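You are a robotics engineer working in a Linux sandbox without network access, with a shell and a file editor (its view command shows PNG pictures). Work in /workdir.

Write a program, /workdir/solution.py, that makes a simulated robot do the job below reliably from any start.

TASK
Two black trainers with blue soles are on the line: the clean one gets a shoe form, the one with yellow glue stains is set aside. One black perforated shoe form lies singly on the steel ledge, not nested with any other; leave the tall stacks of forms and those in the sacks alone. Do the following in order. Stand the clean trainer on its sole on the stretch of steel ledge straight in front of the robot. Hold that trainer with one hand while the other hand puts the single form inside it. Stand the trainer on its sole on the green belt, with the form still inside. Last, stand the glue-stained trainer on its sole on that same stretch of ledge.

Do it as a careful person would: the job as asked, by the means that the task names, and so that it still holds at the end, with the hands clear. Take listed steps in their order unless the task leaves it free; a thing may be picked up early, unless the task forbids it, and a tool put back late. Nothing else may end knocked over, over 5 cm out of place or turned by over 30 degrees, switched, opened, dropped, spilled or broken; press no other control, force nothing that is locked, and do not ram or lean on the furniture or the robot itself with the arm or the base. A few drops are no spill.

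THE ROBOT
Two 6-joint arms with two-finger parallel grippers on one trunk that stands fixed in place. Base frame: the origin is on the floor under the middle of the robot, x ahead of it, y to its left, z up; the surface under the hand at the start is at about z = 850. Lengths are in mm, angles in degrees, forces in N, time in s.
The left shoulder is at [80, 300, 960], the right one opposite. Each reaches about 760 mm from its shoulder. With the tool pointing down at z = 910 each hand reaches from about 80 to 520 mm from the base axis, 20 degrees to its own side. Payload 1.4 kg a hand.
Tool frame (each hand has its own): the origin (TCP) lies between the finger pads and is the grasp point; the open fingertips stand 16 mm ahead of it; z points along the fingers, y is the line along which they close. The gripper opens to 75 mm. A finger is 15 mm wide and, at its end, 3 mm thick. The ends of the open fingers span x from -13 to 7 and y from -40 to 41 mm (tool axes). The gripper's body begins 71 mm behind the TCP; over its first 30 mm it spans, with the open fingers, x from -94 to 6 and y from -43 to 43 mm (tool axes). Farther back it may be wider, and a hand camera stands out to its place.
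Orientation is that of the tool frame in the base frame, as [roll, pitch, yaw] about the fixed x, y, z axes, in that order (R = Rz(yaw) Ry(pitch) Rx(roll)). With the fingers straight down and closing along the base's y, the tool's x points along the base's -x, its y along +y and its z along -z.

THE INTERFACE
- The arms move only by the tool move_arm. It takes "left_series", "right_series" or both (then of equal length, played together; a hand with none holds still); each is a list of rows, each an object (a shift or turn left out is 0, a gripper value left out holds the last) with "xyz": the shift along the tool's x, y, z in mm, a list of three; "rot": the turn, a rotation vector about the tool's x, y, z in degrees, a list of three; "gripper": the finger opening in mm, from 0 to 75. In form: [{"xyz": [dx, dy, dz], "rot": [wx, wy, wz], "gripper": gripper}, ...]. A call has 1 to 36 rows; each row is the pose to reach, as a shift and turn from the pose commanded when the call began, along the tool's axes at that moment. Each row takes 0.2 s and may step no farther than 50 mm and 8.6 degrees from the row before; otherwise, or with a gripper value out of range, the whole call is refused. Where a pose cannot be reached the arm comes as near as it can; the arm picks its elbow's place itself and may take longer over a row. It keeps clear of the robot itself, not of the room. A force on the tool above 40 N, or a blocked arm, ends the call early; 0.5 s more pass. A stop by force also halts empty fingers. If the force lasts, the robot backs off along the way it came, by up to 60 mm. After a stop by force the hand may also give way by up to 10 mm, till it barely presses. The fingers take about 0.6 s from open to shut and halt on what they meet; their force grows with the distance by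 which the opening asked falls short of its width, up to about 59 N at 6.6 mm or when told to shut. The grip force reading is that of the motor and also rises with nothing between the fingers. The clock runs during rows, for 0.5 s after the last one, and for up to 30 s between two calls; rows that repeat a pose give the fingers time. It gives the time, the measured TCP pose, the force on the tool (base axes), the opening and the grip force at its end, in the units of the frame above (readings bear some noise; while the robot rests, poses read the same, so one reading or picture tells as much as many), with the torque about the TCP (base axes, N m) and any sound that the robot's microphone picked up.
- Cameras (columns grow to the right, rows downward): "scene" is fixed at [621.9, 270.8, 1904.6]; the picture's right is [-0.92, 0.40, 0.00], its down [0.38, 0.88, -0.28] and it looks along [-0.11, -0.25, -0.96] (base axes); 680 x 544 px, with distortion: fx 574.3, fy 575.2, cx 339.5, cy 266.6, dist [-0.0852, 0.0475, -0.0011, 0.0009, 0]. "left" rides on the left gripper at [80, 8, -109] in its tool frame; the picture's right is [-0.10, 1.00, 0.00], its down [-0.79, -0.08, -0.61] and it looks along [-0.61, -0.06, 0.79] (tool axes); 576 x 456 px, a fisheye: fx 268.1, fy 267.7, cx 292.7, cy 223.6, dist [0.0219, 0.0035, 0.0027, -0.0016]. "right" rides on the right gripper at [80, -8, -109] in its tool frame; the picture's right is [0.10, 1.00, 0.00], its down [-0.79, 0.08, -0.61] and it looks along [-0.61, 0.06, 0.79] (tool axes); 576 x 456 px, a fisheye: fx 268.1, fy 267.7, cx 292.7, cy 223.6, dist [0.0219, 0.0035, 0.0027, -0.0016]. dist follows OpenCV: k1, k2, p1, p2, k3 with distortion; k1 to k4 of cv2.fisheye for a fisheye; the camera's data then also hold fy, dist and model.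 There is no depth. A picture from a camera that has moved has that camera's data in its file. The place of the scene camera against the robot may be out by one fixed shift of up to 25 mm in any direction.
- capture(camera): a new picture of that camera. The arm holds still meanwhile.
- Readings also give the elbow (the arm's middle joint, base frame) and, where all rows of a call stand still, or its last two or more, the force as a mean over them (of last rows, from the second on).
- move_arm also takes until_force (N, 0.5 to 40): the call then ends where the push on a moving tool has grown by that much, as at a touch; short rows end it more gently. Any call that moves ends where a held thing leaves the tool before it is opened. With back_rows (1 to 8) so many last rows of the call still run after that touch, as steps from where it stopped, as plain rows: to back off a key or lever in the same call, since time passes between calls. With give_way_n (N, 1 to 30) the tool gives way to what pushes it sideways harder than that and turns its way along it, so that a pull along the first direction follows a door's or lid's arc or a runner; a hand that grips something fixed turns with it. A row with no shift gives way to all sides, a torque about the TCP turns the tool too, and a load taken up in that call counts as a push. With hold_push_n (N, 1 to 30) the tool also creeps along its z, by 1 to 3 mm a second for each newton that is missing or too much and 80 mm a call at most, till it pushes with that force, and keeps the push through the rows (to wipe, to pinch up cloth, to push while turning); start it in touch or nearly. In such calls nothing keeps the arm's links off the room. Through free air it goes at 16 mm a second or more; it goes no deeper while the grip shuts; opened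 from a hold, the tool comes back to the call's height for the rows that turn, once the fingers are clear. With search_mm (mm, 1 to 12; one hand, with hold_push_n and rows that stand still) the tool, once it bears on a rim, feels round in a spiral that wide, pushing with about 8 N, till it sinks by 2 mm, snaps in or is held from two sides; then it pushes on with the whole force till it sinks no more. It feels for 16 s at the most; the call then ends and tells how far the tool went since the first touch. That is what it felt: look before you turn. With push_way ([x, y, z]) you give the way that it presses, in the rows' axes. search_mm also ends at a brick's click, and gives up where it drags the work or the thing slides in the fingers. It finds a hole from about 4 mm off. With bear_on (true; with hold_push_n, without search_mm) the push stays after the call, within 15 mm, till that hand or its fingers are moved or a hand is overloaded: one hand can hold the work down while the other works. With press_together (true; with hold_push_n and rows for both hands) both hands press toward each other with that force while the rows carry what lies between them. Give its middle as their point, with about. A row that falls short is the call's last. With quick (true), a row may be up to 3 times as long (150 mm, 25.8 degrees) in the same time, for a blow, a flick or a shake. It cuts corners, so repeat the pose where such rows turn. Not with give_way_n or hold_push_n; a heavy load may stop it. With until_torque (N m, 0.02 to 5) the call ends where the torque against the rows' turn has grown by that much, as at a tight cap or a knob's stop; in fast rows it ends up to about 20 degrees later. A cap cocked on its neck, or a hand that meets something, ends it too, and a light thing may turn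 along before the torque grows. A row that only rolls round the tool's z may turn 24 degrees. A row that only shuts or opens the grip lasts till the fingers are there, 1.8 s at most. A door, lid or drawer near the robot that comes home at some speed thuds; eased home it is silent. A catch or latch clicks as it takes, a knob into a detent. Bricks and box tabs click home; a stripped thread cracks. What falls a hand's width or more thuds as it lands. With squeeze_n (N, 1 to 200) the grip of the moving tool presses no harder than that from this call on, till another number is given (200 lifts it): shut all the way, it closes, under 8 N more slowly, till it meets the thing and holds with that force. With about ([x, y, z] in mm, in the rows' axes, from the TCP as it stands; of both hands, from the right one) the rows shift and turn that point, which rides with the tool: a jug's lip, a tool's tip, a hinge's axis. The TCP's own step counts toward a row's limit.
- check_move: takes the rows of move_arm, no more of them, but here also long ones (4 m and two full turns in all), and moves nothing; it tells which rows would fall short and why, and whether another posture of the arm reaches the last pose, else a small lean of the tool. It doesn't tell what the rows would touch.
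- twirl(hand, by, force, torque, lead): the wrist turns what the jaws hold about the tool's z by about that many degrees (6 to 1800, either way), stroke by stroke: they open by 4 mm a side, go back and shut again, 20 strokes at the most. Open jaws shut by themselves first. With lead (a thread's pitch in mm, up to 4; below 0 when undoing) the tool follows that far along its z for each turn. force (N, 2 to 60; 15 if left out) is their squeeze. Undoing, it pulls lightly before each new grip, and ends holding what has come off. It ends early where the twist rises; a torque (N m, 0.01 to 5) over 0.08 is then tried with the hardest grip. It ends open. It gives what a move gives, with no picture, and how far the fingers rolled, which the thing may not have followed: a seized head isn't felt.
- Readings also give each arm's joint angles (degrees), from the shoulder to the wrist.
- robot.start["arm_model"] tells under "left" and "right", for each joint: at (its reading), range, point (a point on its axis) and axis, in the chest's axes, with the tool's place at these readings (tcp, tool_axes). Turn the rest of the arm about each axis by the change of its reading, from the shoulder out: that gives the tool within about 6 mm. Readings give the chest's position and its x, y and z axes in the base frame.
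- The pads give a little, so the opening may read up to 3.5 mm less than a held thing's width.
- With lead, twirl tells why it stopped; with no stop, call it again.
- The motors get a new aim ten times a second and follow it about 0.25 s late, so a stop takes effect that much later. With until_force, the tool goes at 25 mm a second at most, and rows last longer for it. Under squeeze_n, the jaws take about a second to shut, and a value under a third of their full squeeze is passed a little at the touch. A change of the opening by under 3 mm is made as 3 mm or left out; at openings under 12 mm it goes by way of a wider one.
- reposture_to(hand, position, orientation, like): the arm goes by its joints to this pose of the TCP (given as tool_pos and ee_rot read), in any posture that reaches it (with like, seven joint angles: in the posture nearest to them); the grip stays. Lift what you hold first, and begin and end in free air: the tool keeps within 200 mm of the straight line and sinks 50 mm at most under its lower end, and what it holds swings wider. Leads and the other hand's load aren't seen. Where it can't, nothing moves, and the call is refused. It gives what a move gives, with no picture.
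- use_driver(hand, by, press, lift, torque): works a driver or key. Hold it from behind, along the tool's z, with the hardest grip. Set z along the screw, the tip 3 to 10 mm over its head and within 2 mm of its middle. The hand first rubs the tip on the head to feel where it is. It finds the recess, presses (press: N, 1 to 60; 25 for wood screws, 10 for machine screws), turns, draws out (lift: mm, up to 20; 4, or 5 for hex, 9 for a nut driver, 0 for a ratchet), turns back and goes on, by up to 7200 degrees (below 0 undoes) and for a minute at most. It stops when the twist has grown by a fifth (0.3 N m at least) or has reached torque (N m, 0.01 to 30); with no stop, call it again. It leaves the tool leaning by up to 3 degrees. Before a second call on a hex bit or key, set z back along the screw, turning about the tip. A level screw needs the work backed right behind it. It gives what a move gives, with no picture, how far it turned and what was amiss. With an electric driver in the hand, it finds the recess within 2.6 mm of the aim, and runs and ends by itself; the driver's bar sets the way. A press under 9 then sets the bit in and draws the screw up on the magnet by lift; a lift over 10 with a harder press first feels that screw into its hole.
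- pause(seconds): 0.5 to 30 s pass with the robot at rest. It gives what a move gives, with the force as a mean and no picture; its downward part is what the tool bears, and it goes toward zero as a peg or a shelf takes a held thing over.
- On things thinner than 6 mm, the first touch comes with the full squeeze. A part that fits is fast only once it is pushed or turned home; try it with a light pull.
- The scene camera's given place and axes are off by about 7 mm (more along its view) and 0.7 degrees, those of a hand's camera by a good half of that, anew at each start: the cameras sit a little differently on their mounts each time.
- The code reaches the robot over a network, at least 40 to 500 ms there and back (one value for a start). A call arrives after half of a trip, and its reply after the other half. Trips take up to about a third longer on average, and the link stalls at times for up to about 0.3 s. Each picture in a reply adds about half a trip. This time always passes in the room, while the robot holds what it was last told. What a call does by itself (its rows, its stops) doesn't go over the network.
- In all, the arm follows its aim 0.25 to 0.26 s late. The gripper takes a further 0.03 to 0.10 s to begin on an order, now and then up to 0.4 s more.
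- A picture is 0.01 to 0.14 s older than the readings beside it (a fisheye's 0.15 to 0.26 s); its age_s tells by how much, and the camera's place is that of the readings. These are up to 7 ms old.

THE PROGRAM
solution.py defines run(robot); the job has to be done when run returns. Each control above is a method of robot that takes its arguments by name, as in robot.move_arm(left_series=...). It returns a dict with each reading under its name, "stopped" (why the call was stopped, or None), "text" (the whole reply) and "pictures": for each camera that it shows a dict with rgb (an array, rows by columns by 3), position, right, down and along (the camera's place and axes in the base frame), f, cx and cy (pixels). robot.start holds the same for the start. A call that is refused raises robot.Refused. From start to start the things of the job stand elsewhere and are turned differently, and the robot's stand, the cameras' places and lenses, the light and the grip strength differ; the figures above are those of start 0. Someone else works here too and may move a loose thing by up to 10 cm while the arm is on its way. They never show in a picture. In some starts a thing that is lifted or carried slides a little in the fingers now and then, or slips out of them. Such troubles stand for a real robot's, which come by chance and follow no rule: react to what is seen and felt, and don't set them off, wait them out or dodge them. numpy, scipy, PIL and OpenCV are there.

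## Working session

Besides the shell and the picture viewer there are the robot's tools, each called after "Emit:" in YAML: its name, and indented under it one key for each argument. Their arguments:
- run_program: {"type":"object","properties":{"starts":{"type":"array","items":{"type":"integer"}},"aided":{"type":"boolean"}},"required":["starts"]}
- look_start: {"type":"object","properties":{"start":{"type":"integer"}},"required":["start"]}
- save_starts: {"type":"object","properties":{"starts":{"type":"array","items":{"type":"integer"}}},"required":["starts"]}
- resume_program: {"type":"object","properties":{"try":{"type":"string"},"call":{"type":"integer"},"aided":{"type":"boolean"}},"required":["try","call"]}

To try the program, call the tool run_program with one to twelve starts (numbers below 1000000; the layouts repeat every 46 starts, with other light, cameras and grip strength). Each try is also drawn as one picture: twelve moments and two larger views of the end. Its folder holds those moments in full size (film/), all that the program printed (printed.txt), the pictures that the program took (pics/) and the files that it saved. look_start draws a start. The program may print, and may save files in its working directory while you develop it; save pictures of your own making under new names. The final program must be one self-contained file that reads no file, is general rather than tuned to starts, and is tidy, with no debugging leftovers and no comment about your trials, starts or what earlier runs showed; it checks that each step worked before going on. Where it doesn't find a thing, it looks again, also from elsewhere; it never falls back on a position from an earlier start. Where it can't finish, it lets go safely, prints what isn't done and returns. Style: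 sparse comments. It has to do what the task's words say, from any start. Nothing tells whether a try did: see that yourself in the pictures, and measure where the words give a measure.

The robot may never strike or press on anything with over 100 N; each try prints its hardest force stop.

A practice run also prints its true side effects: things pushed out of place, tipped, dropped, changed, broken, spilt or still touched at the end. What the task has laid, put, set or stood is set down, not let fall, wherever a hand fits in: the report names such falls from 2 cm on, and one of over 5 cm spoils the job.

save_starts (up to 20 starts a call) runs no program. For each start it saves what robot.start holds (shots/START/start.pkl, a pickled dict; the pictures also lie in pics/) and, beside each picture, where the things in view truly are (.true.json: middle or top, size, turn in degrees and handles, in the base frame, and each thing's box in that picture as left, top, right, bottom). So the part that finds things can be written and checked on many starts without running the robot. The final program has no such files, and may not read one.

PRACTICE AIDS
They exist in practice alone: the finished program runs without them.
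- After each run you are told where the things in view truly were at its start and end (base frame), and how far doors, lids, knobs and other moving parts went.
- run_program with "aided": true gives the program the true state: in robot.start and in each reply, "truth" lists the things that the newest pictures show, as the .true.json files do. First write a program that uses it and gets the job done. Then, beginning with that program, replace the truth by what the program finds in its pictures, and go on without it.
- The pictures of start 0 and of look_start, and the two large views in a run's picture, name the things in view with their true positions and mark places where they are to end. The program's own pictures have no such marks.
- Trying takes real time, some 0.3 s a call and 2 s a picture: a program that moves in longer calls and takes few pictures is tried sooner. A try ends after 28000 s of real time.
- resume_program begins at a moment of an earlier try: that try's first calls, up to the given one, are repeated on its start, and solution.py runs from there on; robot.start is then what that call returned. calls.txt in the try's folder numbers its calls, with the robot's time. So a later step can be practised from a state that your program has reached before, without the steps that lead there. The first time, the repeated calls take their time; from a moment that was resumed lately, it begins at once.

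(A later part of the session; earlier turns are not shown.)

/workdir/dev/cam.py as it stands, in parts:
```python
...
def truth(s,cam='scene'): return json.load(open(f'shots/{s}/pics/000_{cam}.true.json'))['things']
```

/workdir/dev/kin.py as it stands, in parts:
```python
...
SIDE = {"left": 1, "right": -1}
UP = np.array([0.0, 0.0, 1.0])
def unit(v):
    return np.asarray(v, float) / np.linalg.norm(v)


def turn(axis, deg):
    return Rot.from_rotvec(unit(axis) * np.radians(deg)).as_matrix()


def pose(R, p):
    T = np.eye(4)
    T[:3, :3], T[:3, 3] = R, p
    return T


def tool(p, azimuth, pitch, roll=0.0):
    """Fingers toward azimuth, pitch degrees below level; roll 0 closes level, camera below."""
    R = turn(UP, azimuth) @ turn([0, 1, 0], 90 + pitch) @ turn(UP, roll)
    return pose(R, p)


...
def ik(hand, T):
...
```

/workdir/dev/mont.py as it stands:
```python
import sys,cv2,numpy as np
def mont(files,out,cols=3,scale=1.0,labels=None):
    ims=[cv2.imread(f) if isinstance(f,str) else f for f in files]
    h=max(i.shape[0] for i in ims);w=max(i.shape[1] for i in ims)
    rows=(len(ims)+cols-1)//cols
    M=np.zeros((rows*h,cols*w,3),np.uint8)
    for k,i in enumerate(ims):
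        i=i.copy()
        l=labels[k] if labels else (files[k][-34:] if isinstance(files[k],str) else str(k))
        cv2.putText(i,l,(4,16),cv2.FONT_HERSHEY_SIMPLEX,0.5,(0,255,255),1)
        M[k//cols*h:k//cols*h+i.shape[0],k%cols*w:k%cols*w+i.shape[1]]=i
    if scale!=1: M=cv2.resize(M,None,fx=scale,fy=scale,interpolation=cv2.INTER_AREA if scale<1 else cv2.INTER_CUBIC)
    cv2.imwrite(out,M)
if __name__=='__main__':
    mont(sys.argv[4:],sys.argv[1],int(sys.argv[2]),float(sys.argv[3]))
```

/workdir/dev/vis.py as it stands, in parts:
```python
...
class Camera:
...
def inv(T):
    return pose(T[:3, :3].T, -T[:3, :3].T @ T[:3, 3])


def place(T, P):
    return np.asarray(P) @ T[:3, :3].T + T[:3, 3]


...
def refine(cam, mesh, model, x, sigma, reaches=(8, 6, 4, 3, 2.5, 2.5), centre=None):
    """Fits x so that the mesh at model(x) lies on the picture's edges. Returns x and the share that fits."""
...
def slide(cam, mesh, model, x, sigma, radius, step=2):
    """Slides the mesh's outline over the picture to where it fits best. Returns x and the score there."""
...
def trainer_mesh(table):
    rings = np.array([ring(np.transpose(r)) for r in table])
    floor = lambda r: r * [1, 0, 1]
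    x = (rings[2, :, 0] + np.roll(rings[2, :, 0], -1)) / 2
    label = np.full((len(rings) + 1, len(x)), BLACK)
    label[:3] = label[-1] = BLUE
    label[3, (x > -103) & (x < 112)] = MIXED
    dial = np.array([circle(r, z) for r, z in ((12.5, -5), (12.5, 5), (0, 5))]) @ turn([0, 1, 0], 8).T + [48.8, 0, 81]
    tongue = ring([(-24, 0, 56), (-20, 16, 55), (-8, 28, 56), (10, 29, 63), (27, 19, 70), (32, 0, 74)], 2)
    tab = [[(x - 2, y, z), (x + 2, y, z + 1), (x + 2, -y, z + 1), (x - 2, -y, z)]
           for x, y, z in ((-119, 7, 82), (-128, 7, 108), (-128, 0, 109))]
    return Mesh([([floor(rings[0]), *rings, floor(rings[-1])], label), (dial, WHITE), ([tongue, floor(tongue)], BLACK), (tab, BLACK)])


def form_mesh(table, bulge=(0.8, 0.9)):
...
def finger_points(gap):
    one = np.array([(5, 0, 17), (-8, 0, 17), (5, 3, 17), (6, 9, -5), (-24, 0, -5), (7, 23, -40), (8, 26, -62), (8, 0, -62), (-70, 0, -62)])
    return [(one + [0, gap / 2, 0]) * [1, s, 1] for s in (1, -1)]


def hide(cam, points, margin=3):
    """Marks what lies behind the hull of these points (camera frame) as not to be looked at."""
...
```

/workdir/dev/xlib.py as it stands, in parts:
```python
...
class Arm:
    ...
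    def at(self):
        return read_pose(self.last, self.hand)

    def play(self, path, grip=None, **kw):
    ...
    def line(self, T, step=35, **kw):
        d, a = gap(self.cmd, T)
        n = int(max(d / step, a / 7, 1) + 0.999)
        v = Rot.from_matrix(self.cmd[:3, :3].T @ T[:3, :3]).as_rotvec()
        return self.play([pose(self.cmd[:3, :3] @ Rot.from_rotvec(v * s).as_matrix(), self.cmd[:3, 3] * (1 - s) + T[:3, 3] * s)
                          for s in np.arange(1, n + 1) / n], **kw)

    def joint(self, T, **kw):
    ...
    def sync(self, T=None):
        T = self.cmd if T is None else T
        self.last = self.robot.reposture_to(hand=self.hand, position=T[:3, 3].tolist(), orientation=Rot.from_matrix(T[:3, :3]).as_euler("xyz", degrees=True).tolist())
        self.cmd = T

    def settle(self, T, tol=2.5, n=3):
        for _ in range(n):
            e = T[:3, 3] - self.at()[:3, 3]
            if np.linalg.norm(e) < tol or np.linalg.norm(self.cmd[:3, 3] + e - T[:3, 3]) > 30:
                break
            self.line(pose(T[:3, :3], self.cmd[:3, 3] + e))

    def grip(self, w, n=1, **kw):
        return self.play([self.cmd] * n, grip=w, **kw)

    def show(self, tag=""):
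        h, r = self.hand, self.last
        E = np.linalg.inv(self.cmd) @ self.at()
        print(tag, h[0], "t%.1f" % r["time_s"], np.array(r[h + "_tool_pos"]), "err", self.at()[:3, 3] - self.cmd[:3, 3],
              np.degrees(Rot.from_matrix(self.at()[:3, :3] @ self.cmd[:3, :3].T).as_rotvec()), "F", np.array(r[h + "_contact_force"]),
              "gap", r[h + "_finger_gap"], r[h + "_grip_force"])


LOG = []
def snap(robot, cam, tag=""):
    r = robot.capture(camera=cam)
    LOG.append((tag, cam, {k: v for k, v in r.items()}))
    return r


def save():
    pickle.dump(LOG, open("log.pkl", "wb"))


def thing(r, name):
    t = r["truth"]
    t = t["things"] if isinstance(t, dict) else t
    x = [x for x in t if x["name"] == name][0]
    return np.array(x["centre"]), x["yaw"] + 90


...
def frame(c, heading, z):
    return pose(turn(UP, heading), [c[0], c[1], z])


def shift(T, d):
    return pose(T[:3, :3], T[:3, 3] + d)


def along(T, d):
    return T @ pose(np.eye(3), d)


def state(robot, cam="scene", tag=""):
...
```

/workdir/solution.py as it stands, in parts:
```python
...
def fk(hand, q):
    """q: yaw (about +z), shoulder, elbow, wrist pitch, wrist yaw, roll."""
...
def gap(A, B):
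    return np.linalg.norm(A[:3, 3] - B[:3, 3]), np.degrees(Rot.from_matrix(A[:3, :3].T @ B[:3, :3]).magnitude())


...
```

View /workdir/view/a.png

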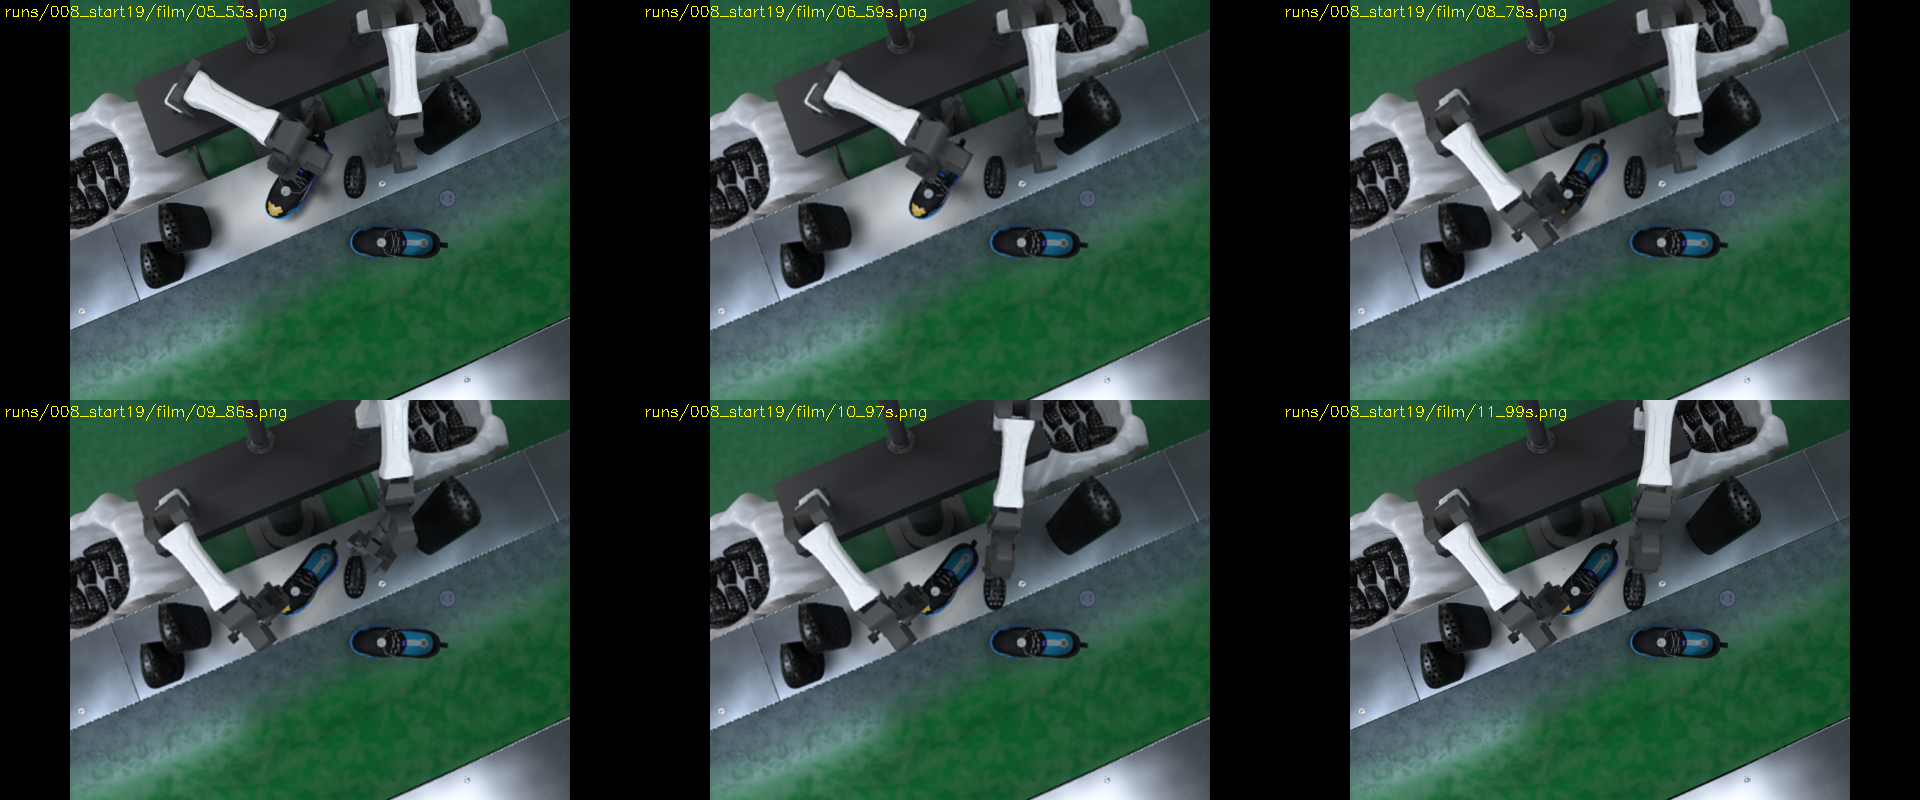

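```bash
cd /workdir; python - <<'E'
import numpy as np
T=np.load('dev/shape_T.npy').reshape(9,3,12).round().astype(int);F=np.load('dev/shape_F.npy')
s='\n\n# Trainer: x, y, z of nine half rings from the sole up, over the collar and down to the insole.\nTRAINER = trainer_mesh([\n'
for r in T: s+='    '+str(r.tolist())+',\n'
s+='])\n# Form: half width and height along its length.\nFORM = form_mesh(np.array('+str(F[:-2].reshape(3,9).round(1).tolist())+'), (0.66, 2.1))\n'
open('dev/shapes.py','w').write(s)
E
sed -i 's/for x, y, z in ((-119, 7, 82), (-128, 7, 108), (-128, 0, 109))/for x, y, z in ((-118, 6, 84), (-127, 6, 106), (-127, 0, 107))/' dev/vis.py
cat > dev/xvis.py <<'E'


def mount(h):
    s = SIDE[h]; r = np.array([-0.097 * s, 0.995, -0.001]); a = unit([-0.609, -0.060 * s, 0.791]); r = unit(r - a * (r @ a))
    return pose(np.c_[r, np.cross(a, r), a], [80, 7.8 * s, -109.4])


def handcam(pic, hand, gap=75):
    cam = Camera(pic); cam.mount = mount(hand); cam.tool = cam.T @ inv(cam.mount)
    for P in finger_points(gap):
        hide(cam, place(inv(cam.mount), P), 5)
    cam.blind[305:, 150:440] = 1
    return cam


def standing(cam, S):
    def model(x):
        T = pose(Rot.from_rotvec(np.radians(x[3:6])).as_matrix() @ cam.tool[:3, :3], cam.tool[:3, 3] + x[6:])
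        return inv(T @ cam.mount) @ pose(turn(UP, x[2]) @ S[:3, :3], S[:3, 3] + [x[0], x[1], 0])
    return model


def look(arm, mesh, S, tag=""):
    """True tool pose, given the true pose S of the thing. Sets arm.dR, arm.dp."""
    arm.play([arm.cmd])
    r = snap(arm.robot, arm.hand, tag)
    cam = handcam(r["pictures"][arm.hand], arm.hand, arm.last[arm.hand + "_finger_gap"])
    m = standing(cam, S); sg = np.array([.01, .01, .01, 3, 3, 3, 6, 6, 6.])
    x, _ = slide(cam, mesh, m, np.zeros(9), sg, 36)
    x, share = refine(cam, mesh, m, x, sg)
    LOG[-1][2]["fit"] = ("T" if mesh is TRAINER else "F", m(x), arm.last[arm.hand + "_finger_gap"])
    arm.dR, arm.dp = Rot.from_rotvec(np.radians(x[3:6])).as_matrix(), x[6:]
    G = cam.mount @ m(x)
    print("  look", tag, "share %.2f" % share, "drot", x[3:6], "dp", x[6:], "tcp in thing", inv(G)[:3, 3], "z", inv(G)[:3, 2] * 10)
    return G


def aim(arm, T):
    return pose(arm.dR.T @ T[:3, :3], T[:3, 3] - arm.dp)


def where(robot, name, z, tag=""):
    r = state(robot, "scene", tag)
    x = [x for x in r["truth"] if x["name"] == name and abs(x["centre"][1]) < 280][0]
    return frame(x["centre"], x["yaw"] + 90, z)


def go(arm, T, step=15, tol=2):
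    T = aim(arm, T)
    arm.line(pose(T[:3, :3], T[:3, 3] + np.clip(arm.cmd[:3, 3] - arm.at()[:3, 3], -20, 20) * 0.5), step=step)
    arm.settle(T, tol)
E
cat > dev/x4.py <<'E'


def run(robot):
    R, L = Arm(robot, "right"), Arm(robot, "left")
    R.sync(); L.sync()
    S = frame([429, -110], 11, 850)
    G = tool([-55, -36, 62], 0, 80)
    R.joint(shift(S @ G, [0, 0, 70]), grip=36)
    look(R, TRAINER, S, "over")
    go(R, S @ G); R.show("in")
    R.grip(0); R.show("shut")
    R.line(shift(S @ G, [0, 0, 60]), step=20)
    S = frame([430, -100], -105, 850)
    R.joint(shift(S @ G, [0, 0, 60])); R.show("over")
    R.line(shift(S @ G, [0, 0, -5]), step=12); R.show("down")
    R.line(R.at()); R.grip(30); R.line(shift(R.cmd, [0, 0, 80]), step=20); R.grip(75)
    R.joint(tool([330, -250, 1020], 0, 70))
    S = where(robot, "glue-stained trainer", 850)
    for gx, pitch, sq in ((-50, 70, 15), (-42, 70, 30), (-52, 60, 59)):
        F = where(robot, "shoe form", 850)
        G = tool([gx, 0, 0], 0, pitch) @ pose(np.eye(3), [0, 0, -16])
        L.joint(shift(F @ G, [0, 0, 45]), grip=75)
        look(L, FORM, F, "f over")
        go(L, shift(F @ G, [0, 0, 12])); look(L, FORM, F, "f near")
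        go(L, shift(F @ G, [0, 0, 1])); L.line(shift(L.cmd, [0, 0, -3])); L.show("down"); look(L, FORM, F, "f down")
        L.grip(0, squeeze_n=sq); L.grip(0); L.show("shut"); where(robot, "shoe form", 850); snap(robot, "left", "shut")
        T = L.cmd
        L.line(shift(T, [0, 0, 40]), step=15); L.show("lift"); state(robot, "left", "lift")
        L.line(T, step=10); L.grip(75); L.line(shift(T, [0, 0, 60]), step=20)
    L.joint(tool([330, 200, 1000], 0, 70))
    for gx, gz, pitch, sq in ((98, 30, 45, 15), (92, 42, 45, 30), (92, 42, 45, 59)):
        S = where(robot, "glue-stained trainer", 850)
        G = tool([gx, 0, gz], 180, pitch)
        print(ik("right", S @ G))
        R.joint(shift(S @ along(G, [0, 0, -60]), [0, 0, 20]), grip=75); look(R, TRAINER, S, "toe over")
        go(R, S @ along(G, [0, 0, -35])); look(R, TRAINER, S, "toe near")
        go(R, S @ G); R.show("toe"); S = where(robot, "glue-stained trainer", 850); look(R, TRAINER, S, "toe at")
        R.grip(0, squeeze_n=sq); R.grip(0); R.show("shut"); S = where(robot, "glue-stained trainer", 850); look(R, TRAINER, S, "toe shut")
        T = R.cmd
        R.line(shift(T, [0, 0, 50]), step=15); R.show("lift"); state(robot, "right", "lift")
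        R.line(T, step=10); R.grip(75); R.line(along(T, [0, 0, -60]), step=20)
    save()
E
cat > dev/mk.sh <<'E'
#!/bin/sh
cd /workdir; cat dev/kin.py dev/vis.py dev/shapes.py dev/xlib.py dev/xvis.py dev/$1.py > solution.py
E
chmod +x dev/mk.sh; dev/mk.sh x4; python -c "import solution"; cat dev/showlog.py; tail -3 runs/007_start19/calls.txt | cut -c1-200
```

```text
import sys,pickle,cv2,numpy as np
sys.path.insert(0,'dev')
from mont import mont
L=pickle.load(open(sys.argv[1]+'/log.pkl','rb'))
idx=eval(sys.argv[2]) if len(sys.argv)>2 else range(len(L))
cols=int(sys.argv[3]) if len(sys.argv)>3 else 3
sc=float(sys.argv[4]) if len(sys.argv)>4 else 1
ims=[];lab=[]
for i in idx:
    tag,cam,r=L[i];im=r['pictures'][cam]['rgb'][...,::-1]
    ims.append((255*(im/255.)**0.7).astype(np.uint8));lab.append(f'{i} {cam} {tag}')
mont(ims,'view/a.png',cols,sc,lab)
45 40.6 s move_arm
46 40.6 s capture
47 42.8 s move_arm
```

Emit:
resume_program:
  try: "007_start19"
  call: 47
  aided: true

```text
start 19: the simulator could not run this start; take another
```

```bash
cd /workdir; ls runs; wc -l solution.py; tail -5 solution.py; python -c "import solution; print('ok')"
```

```text
004_start38
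005_start19
006_start19
007_start19
008_start19
009_start19
557 solution.py
        R.grip(0, squeeze_n=sq); R.grip(0); R.show("shut"); S = where(robot, "glue-stained trainer", 850); look(R, TRAINER, S, "toe shut")
        T = R.cmd
        R.line(shift(T, [0, 0, 50]), step=15); R.show("lift"); state(robot, "right", "lift")
        R.line(T, step=10); R.grip(75); R.line(along(T, [0, 0, -60]), step=20)
    save()
ok
```

Emit:
resume_program:
  try: "007_start19"
  call: 47
  aided: true

```text
start 19: the simulator could not run this start; take another
```

```bash
cd /workdir; ls -laR runs/009_start19 runs/010* 2>&1 | head -30; cat runs/009_start19/printed.txt 2>/dev/null | head -30; df -h . | tail -1; free -m
```

```text
runs/009_start19:
total 52
drwxr-xr-x 4 agent agent  4096 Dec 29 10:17 .
drwxr-xr-x 9 agent agent  4096 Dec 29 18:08 ..
drwxr-xr-x 2 agent agent  4096 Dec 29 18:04 .link
drwxr-xr-x 2 agent agent  4096 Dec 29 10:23 pics
-rw-r--r-- 1 agent agent  6532 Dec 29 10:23 printed.txt
-rw-r--r-- 1 agent agent 25047 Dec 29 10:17 solution.py

runs/009_start19/.link:
total 972
drwxr-xr-x 2 agent agent 4096 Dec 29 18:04 .
drwxr-xr-x 4 agent agent 4096 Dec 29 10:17 ..
-rw-r--r-- 1 agent agent 5357 Jan  1  1970 answer0
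-rw-r--r-- 1 agent agent 3829 Jan  1  1970 answer1
-rw-r--r-- 1 agent agent 4127 Jan  1  1970 answer10
-rw-r--r-- 1 agent agent 3876 Jan  1  1970 answer100
-rw-r--r-- 1 agent agent 2289 Jan  1  1970 answer101
-rw-r--r-- 1 agent agent 4022 Jan  1  1970 answer102
-rw-r--r-- 1 agent agent 2289 Jan  1  1970 answer103
-rw-r--r-- 1 agent agent 4022 Jan  1  1970 answer104
-rw-r--r-- 1 agent agent 4022 Jan  1  1970 answer105
-rw-r--r-- 1 agent agent 2289 Jan  1  1970 answer106
-rw-r--r-- 1 agent agent 4032 Jan  1  1970 answer107
-rw-r--r-- 1 agent agent 2289 Jan  1  1970 answer108
-rw-r--r-- 1 agent agent 4153 Jan  1  1970 answer109
-rw-r--r-- 1 agent agent 3976 Jan  1  1970 answer11
-rw-r--r-- 1 agent agent 2292 Jan  1  1970 answer110
-rw-r--r-- 1 agent agent 3870 Jan  1  1970 answer111
-rw-r--r-- 1 agent agent 4026 Jan  1  1970 answer112
  look over share 0.84 drot [0.8 3.2 0.1] dp [-7.  -3.1  3.3] tcp in thing [-63.9 -39.3 136.2] z [ 1.3  0.2 -9.9]
in r t50.5 [ 389.2 -153.2  908.9] err [-1.8  0.4 -1. ] [ 0.3  0.1 -0. ] F [-5.  -1.2 -1.5] gap 35.6 0.1
shut r t51.7 [ 389.4 -153.3  909. ] err [-1.6  0.3 -0.9] [0.2 0.  0.1] F [-1.4 -0.5  0.2] gap 5.2 56.8
TEXT ['right hand out of reach, approached as far as the arm can: row 12 (row 12: joint 4 at its end (1 is at the shoulder); short by 4.0 mm and 3.0 degrees)']
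over r t56.1 [393.3 -56.9 972.7] err [-16.2 -19.3   0.7] [ 4.4  2.  32. ] F [-6.1 -4.8 -4.8] gap 5.2 57.0
down r t57.9 [390.1 -52.7 914.6] err [-19.4 -15.1   7.6] [ 3.5  2.1 31.8] F [3.6 4.3 4.3] gap 5.2 57.0
  T  traine [694, 129, 903] h244 t0 z[848, 959] | shoe f [472, 100, 869] h-26 t0 z[850, 889] | glue-s [442, -103, 905] h-48 t0 z[850, 961]
  T  traine [694, 129, 903] h244 t0 z[848, 959] | shoe f [472, 100, 869] h-26 t0 z[850, 889] | glue-s [442, -103, 905] h-48 t0 z[850, 961]
  look f over share 0.99 drot [ 0.9  1.5 -3.3] dp [-4.8  9.6  3.6] tcp in thing [-64.7   7.5  59.9] z [ 3.  -0.2 -9.5]
  look f near share 0.70 drot [ 1.4 -1.   1.1] dp [ 1.3 -1.4  0.4] tcp in thing [-45.8  -6.7  22.6] z [ 3.8  0.5 -9.3]
down l t76.0 [424.5 123.4 867.8] err [ 17.  -12.8  14.9] [-2.2 -4.1 -0.1] F [ 3.6 -3.   6.1] gap 74.9 0.0
  look f down share 0.84 drot [-2.3  1.7 -2.4] dp [-10.3   8.5   4.4] tcp in thing [-66.2   4.7  22.4] z [ 4.  -1.  -9.1]
shut l t80.0 [423.3 125.1 867.7] err [ 15.8 -11.1  14.8] [-2.3 -4.1 -0.3] F [ 1.8 -2.7  5.1] gap 50.7 12.1
  T  traine [694, 129, 903] h244 t0 z[848, 959] | shoe f [479, 95, 869] h-29 t0 z[850, 889] | glue-s [442, -103, 905] h-48 t0 z[850, 961]
TEXT ['stopped in row 3 (left hand): the held thing left the tool; the commanded pose is now the measured one']
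STOP stopped in row 3 (left hand): the held thing left the tool; the commanded pose is now the measured one
lift l t82.0 [405.1 136.9 886.4] err [0. 0. 0.] [0. 0. 0.] F [-0.1 -0.4  0. ] gap 32.0 0.1
  T lift traine [694, 129, 903] h244 t0 z[848, 959] | shoe f [478, 96, 869] h-28 t0 z[850, 889] | glue-s [442, -103, 905] h-48 t0 z[850, 961]
  T  traine [694, 129, 903] h244 t0 z[848, 959] | shoe f [488, 93, 869] h-29 t0 z[850, 889] | glue-s [442, -103, 905] h-48 t0 z[850, 961]
  look f over share 1.00 drot [ 2.3  1.7 -0.3] dp [-3.2  2.3  5.6] tcp in thing [-51.5   2.6  68.2] z [ 3.1  0.2 -9.5]
  look f near share 0.96 drot [0.3 1.2 0.5] dp [-6.5  3.   3.3] tcp in thing [-50.5   0.5  24.9] z [ 3.7 -0.1 -9.3]
down l t95.1 [451.5 113.8 867. ] err [-8.   2.5 26.2] [-0.6  0.4 -0.2] F [-6.4  4.  12.5] gap 74.9 0.1
  look f down share 0.96 drot [0.3 1.  0.2] dp [-6.8  2.8  5. ] tcp in thing [-49.7   0.8  22.5] z [ 3.4 -0.1 -9.4]
shut l t98.2 [456.6 106.5 866.8] err [-2.9 -4.8 26. ] [-2.1 -0.5 -0.8] F [-5.5  3.   9.2] gap 61.6 27.6
  T  traine [694, 129, 903] h244 t0 z[848, 959] | shoe f [494, 88, 870] h-28 t1 z[850, 890] | glue-s [442, -103, 905] h-48 t0 z[850, 961]
lift l t99.5 [457.4 110.  880.5] err [-2.1 -1.3 -0.3] [-0.3  0.  -0.2] F [ 0.8 -0.3 -0.1] gap 61.6 27.7
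  T lift traine [694, 129, 903] h244 t0 z[848, 959] | shoe f [496, 92, 881] h-27 t2 z[860, 902] | glue-s [442, -103, 905] h-48 t0 z[850, 961]
  T  traine [694, 129, 903] h244 t0 z[848, 959] | shoe f [499, 88, 869] h-26 t0 z[850, 889] | glue-s [442, -103, 905] h-48 t0 z[850, 961]
  look f over share 0.87 drot [0.6 1.6 0.1] dp [-4.9  4.4  2.2] tcp in thing [-65.5   5.   58.5] z [ 4.6 -0.1 -8.9]
  look f near share 0.78 drot [ 0.1 -0.4  0.8] dp [-7.6  3.1  0.7] tcp in thing [-63.2  -1.2  22.7] z [ 5.3  0.1 -8.5]
/dev/vda        252G  1.8G   80G   3% /
               total        used        free      shared  buff/cache   available
Mem:            3984         297        3757          13         107        3687
Swap:              0           0           0
```

```bash
cd /workdir; tail -n +31 runs/009_start19/printed.txt | cut -c1-220; ls runs/009_start19/pics | grep png | tr '\n' ' '
```

```text
down l t112.1 [451.2 110.  867.7] err [-6.4 -1.8 22.3] [-0.9  0.2 -0.6] F [-6.9  4.4 11.7] gap 74.6 0.1
  look f down share 0.80 drot [-0.2  0.6  0.3] dp [-7.5  2.8  3.7] tcp in thing [-60.6  -0.3  21.4] z [ 4.9 -0.3 -8.7]
shut l t115.4 [460.2 104.5 867.4] err [ 2.6 -7.3 22. ] [-2.3 -1.5 -0.7] F [-4.8  3.5  7.1] gap 0.0 40.1
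  T  traine [694, 129, 903] h244 t0 z[848, 959] | shoe f [560, 54, 869] h15 t1 z[849, 889] | glue-s [442, -103, 905] h-48 t0 z[850, 961]
lift l t116.9 [454.5 110.5 878.1] err [-3.1 -1.3 -7.3] [-0.3  1.2 -0.2] F [-0.3 -0.3 -3.2] gap 0.0 40.2
  T lift traine [694, 129, 903] h244 t0 z[848, 959] | shoe f [560, 54, 869] h15 t1 z[849, 889] | glue-s [442, -103, 905] h-48 t0 z[850, 961]
  T  traine [694, 129, 903] h244 t0 z[848, 959] | shoe f [560, 54, 869] h15 t1 z[849, 889] | glue-s [442, -103, 905] h-48 t0 z[850, 961]
(array([   6.7,   75.9,   13.8,  120.4,   35.2, -135.1]), np.float64(-26.55327942610063), np.float64(-32.3870663089951))
TEXT ['right hand out of reach, approached as far as the arm can: row 4 (row 4: joint 4 at its end (1 is at the shoulder); short by 7.0 mm and 6.0 degrees)']
  look toe over share 0.73 drot [ 2.   1.9 -0. ] dp [-4.  -1.6  1.3] tcp in thing [ 139.6 -101.5  161.4] z [-1.5  2.2 -9.6]
TEXT ['right hand out of reach, approached as far as the arm can: row 2 (row 2: joint 4 at its end (1 is at the shoulder); short by 15.0 mm and 1.0 degrees)']
  look toe near share 0.67 drot [1.9 2.  0.2] dp [-3.6 -0.2  2. ] tcp in thing [ 151.6 -101.5  158. ] z [-1.4  2.2 -9.6]
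toe r t128.4 [ 469.7 -292.9  990. ] err [ -51.5 -127.3  122. ] [-34.5  -1.8 -75.6] F [ 8.6  0.4 12.1] gap 74.6 0.0
  T  traine [694, 129, 903] h244 t0 z[848, 959] | shoe f [560, 54, 869] h15 t1 z[849, 889] | glue-s [442, -103, 905] h-48 t0 z[850, 961]
  look toe at share 0.72 drot [1.4 2.5 0.3] dp [-3.2  1.1  2.4] tcp in thing [ 157.3 -108.3  141.9] z [-0.8  1.6 -9.8]
shut r t135.3 [ 469.9 -292.9  989.5] err [ -51.3 -127.3  121.5] [-34.4  -2.  -75.5] F [-2.3  2.1  5. ] gap 0.0 0.0
  T  traine [694, 129, 903] h244 t0 z[848, 959] | shoe f [560, 54, 869] h15 t1 z[849, 889] | glue-s [442, -103, 905] h-48 t0 z[850, 961]
  look toe shut share 0.79 drot [2.3 1.5 0.1] dp [-5.4 -2.5  1.9] tcp in thing [ 158.8 -112.3  141.3] z [-0.8  1.8 -9.8]
TEXT ['right hand out of reach, approached as far as the arm can: row 3 (row 3: joint 4 at its end (1 is at the shoulder); short by 8.0 mm and 0.0 degrees)']
lift r t137.7 [ 487.3 -273.3  999.2] err [ -33.9 -107.7   81.2] [-31.3  -0.2 -75.8] F [-5.6 -0.8 -3.1] gap 0.0 0.0
  T lift traine [694, 129, 903] h244 t0 z[848, 959] | shoe f [560, 54, 869] h15 t1 z[849, 889] | glue-s [442, -103, 905] h-48 t0 z[850, 961]
  T  traine [694, 129, 903] h244 t0 z[848, 959] | shoe f [560, 54, 869] h15 t1 z[849, 889] | glue-s [442, -103, 905] h-48 t0 z[850, 961]
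(array([   7.2,   74.5,   13.8,  121.4,   35.5, -134.5]), np.float64(-25.974038841667607), np.float64(-33.39664333111527))
062_right.png 079_scene.png 080_scene.png 083_left.png 088_left.png 095_left.png 099_scene.png 100_left.png 102_left.png 107_scene.png 110_left.png 114_left.png 122_left.png 126_scene.png 127_left.png 129_left.png 133_scene.png 136_left.png 140_left.png 148_left.png 152_scene.png 153_left.png 155_left.png 161_scene.png 164_right.png 167_right.png 169_scene.png 171_right.png 175_scene.png 177_right.png 179_right.png 183_scene.png 
```

```bash
cd /workdir; timeout 20 python - <<'E'
from solution import *
S=frame([442,-103],-48,850);G=tool([98,0,30],180,45)
cmd=along(S@G,[0,0,-60]);T=shift(S@along(tool([92,0,42],180,45),[0,0,-60]),[0,0,20])
print(ik('right',cmd))
a,b=ik('right',cmd)[0],ik('right',T)[0]
for n in (1,10,100,1000):
    print(n,gap(cmd,fk('right',a+(b-a)/n)[0]))
print(ik('right',S@G),gap(S@G,fk('right',ik('right',S@G)[0])[0]))
# other candidate: command moved on by settle()
for d in ([0,0,0],[10,20,-20]):
    c=shift(cmd,d);print(gap(c,fk('right',ik('right',c)[0])[0]))
E
```

```text
(array([   3. ,   72.6,   13.8,  125.8,   33.3, -138.9]), np.float64(-64.66990948115722), np.float64(-37.80090727414482))
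1 (np.float64(71.00725124385731), np.float64(5.20703647644499e-14))
10 (np.float64(64.71504953995873), np.float64(0.00017539561598079655))
100 (np.float64(64.66822397620518), np.float64(1.9293564282178902e-05))
1000 (np.float64(64.66967891868049), np.float64(1.946896498936186e-06))
(array([   6.7,   75.9,   13.8,  120.4,   35.2, -135.1]), np.float64(-26.55327942610063), np.float64(-32.3870663089951)) (np.float64(26.553279426100573), np.float64(1.3182095948956108e-14))
(np.float64(64.66990948115715), np.float64(2.9757453156961095e-14))
(np.float64(68.95819493165227), np.float64(1.0011023515605587e-14))
```

```bash
cd /workdir
python dev/mont.py view/a.png 4 0.8 runs/009_start19/pics/{095,100,122,127,129,148,153}_left.png runs/009_start19/pics/126_scene.png
```

```text
(no output)
```

View /workdir/view/a.png

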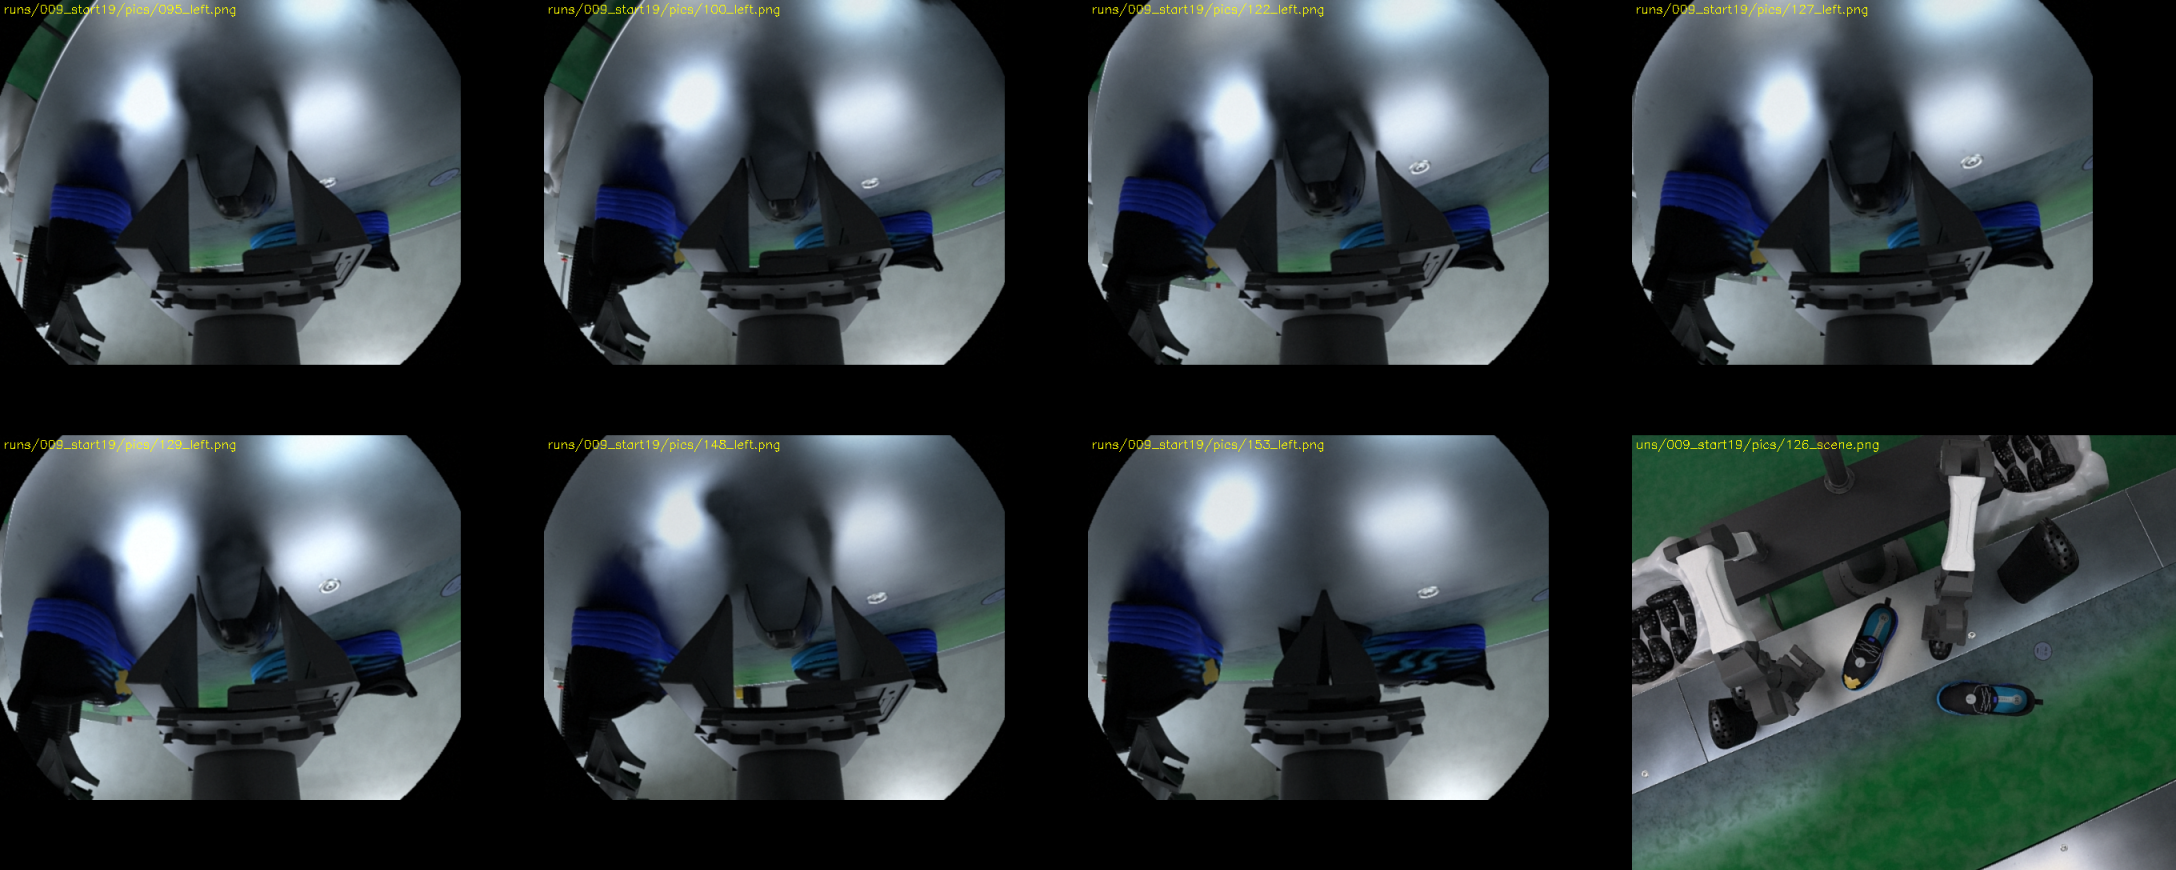

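```bash
cd /workdir; python - <<'E'
import sys; sys.path.insert(0,'dev')
from cam import start,truth
for s in (0,15,17,25):
    for x in truth(s):
        if x['name']!='shoe form' or abs(x['centre'][2]-869)<3 or x['centre'][2]>1140: print(s,{k:v for k,v in x.items() if k not in('box','handles')})
    print()
E
```

```text
0 {'name': 'trainer', 'centre': [801.0, 183.0, 903.0], 'size': [96.0, 261.0, 111.0], 'yaw': 110.0, 'tilt': 0, 'foot_top_z': [848.0, 959.0]}
0 {'name': 'steel ledge', 'top': [430.0, 50.0, 850.0], 'size': [580.0, 250.0], 'yaw': -90.0}
0 {'name': 'shoe form', 'centre': [478.0, 0.0, 869.0], 'size': [69.0, 125.0, 39.0], 'yaw': -123.0, 'tilt': 0, 'foot_top_z': [850.0, 889.0]}
0 {'name': 'green belt', 'top': [840.0, 200.0, 848.0], 'size': [2400.0, 540.0], 'yaw': -90.0}
0 {'name': 'glue-stained trainer', 'centre': [809.0, -122.0, 903.0], 'size': [96.0, 261.0, 111.0], 'yaw': 170.0, 'tilt': 0, 'foot_top_z': [848.0, 959.0]}
0 {'name': 'shoe form', 'centre': [436.0, 396.0, 869.0], 'size': [69.0, 125.0, 39.0], 'yaw': -78.0, 'tilt': 0, 'foot_top_z': [850.0, 889.0]}

15 {'name': 'trainer', 'centre': [824.0, 233.0, 903.0], 'size': [96.0, 261.0, 111.0], 'yaw': -178.0, 'tilt': 0, 'foot_top_z': [848.0, 959.0]}
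15 {'name': 'steel ledge', 'top': [430.0, 150.0, 850.0], 'size': [580.0, 250.0], 'yaw': -90.0}
15 {'name': 'shoe form', 'centre': [476.0, 169.0, 869.0], 'size': [69.0, 125.0, 39.0], 'yaw': 121.0, 'tilt': 0, 'foot_top_z': [850.0, 889.0]}
15 {'name': 'green belt', 'top': [840.0, 300.0, 848.0], 'size': [2400.0, 540.0], 'yaw': -90.0}
15 {'name': 'glue-stained trainer', 'centre': [806.0, -101.0, 903.0], 'size': [96.0, 261.0, 111.0], 'yaw': 113.0, 'tilt': 0, 'foot_top_z': [848.0, 959.0]}
15 {'name': 'shoe form', 'centre': [427.0, -245.0, 869.0], 'size': [69.0, 125.0, 39.0], 'yaw': -100.0, 'tilt': 0, 'foot_top_z': [850.0, 889.0]}

17 {'name': 'trainer', 'centre': [744.0, 167.0, 903.0], 'size': [96.0, 261.0, 111.0], 'yaw': -61.0, 'tilt': 0, 'foot_top_z': [848.0, 959.0]}
17 {'name': 'steel ledge', 'top': [430.0, 50.0, 850.0], 'size': [580.0, 250.0], 'yaw': -90.0}
17 {'name': 'shoe form', 'centre': [505.0, -12.0, 869.0], 'size': [69.0, 125.0, 39.0], 'yaw': 1.0, 'tilt': 0, 'foot_top_z': [850.0, 889.0]}
17 {'name': 'glue-stained trainer', 'centre': [755.0, -152.0, 903.0], 'size': [96.0, 261.0, 111.0], 'yaw': 12.0, 'tilt': 0, 'foot_top_z': [848.0, 959.0]}
17 {'name': 'shoe form', 'centre': [436.0, 396.0, 869.0], 'size': [69.0, 125.0, 39.0], 'yaw': -78.0, 'tilt': 0, 'foot_top_z': [850.0, 889.0]}

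25 {'name': 'trainer', 'centre': [751.0, 34.0, 903.0], 'size': [96.0, 261.0, 111.0], 'yaw': -150.0, 'tilt': 0, 'foot_top_z': [848.0, 959.0]}
25 {'name': 'steel ledge', 'top': [480.0, -100.0, 850.0], 'size': [580.0, 250.0], 'yaw': -90.0}
25 {'name': 'shoe form', 'centre': [397.0, -48.0, 869.0], 'size': [69.0, 125.0, 39.0], 'yaw': -29.0, 'tilt': 0, 'foot_top_z': [850.0, 889.0]}
25 {'name': 'green belt', 'top': [890.0, 50.0, 848.0], 'size': [2400.0, 540.0], 'yaw': -90.0}
25 {'name': 'glue-stained trainer', 'centre': [827.0, -209.0, 903.0], 'size': [96.0, 261.0, 111.0], 'yaw': -93.0, 'tilt': 0, 'foot_top_z': [848.0, 959.0]}
25 {'name': 'shoe form', 'centre': [486.0, 246.0, 869.0], 'size': [69.0, 125.0, 39.0], 'yaw': -78.0, 'tilt': 0, 'foot_top_z': [850.0, 889.0]}
```

```bash
cd /workdir; python dev/mont.py view/a.png 3 1 shots/{15,14,37,7,0,2}/pics/000_scene.png
```

```text
(no output)
```

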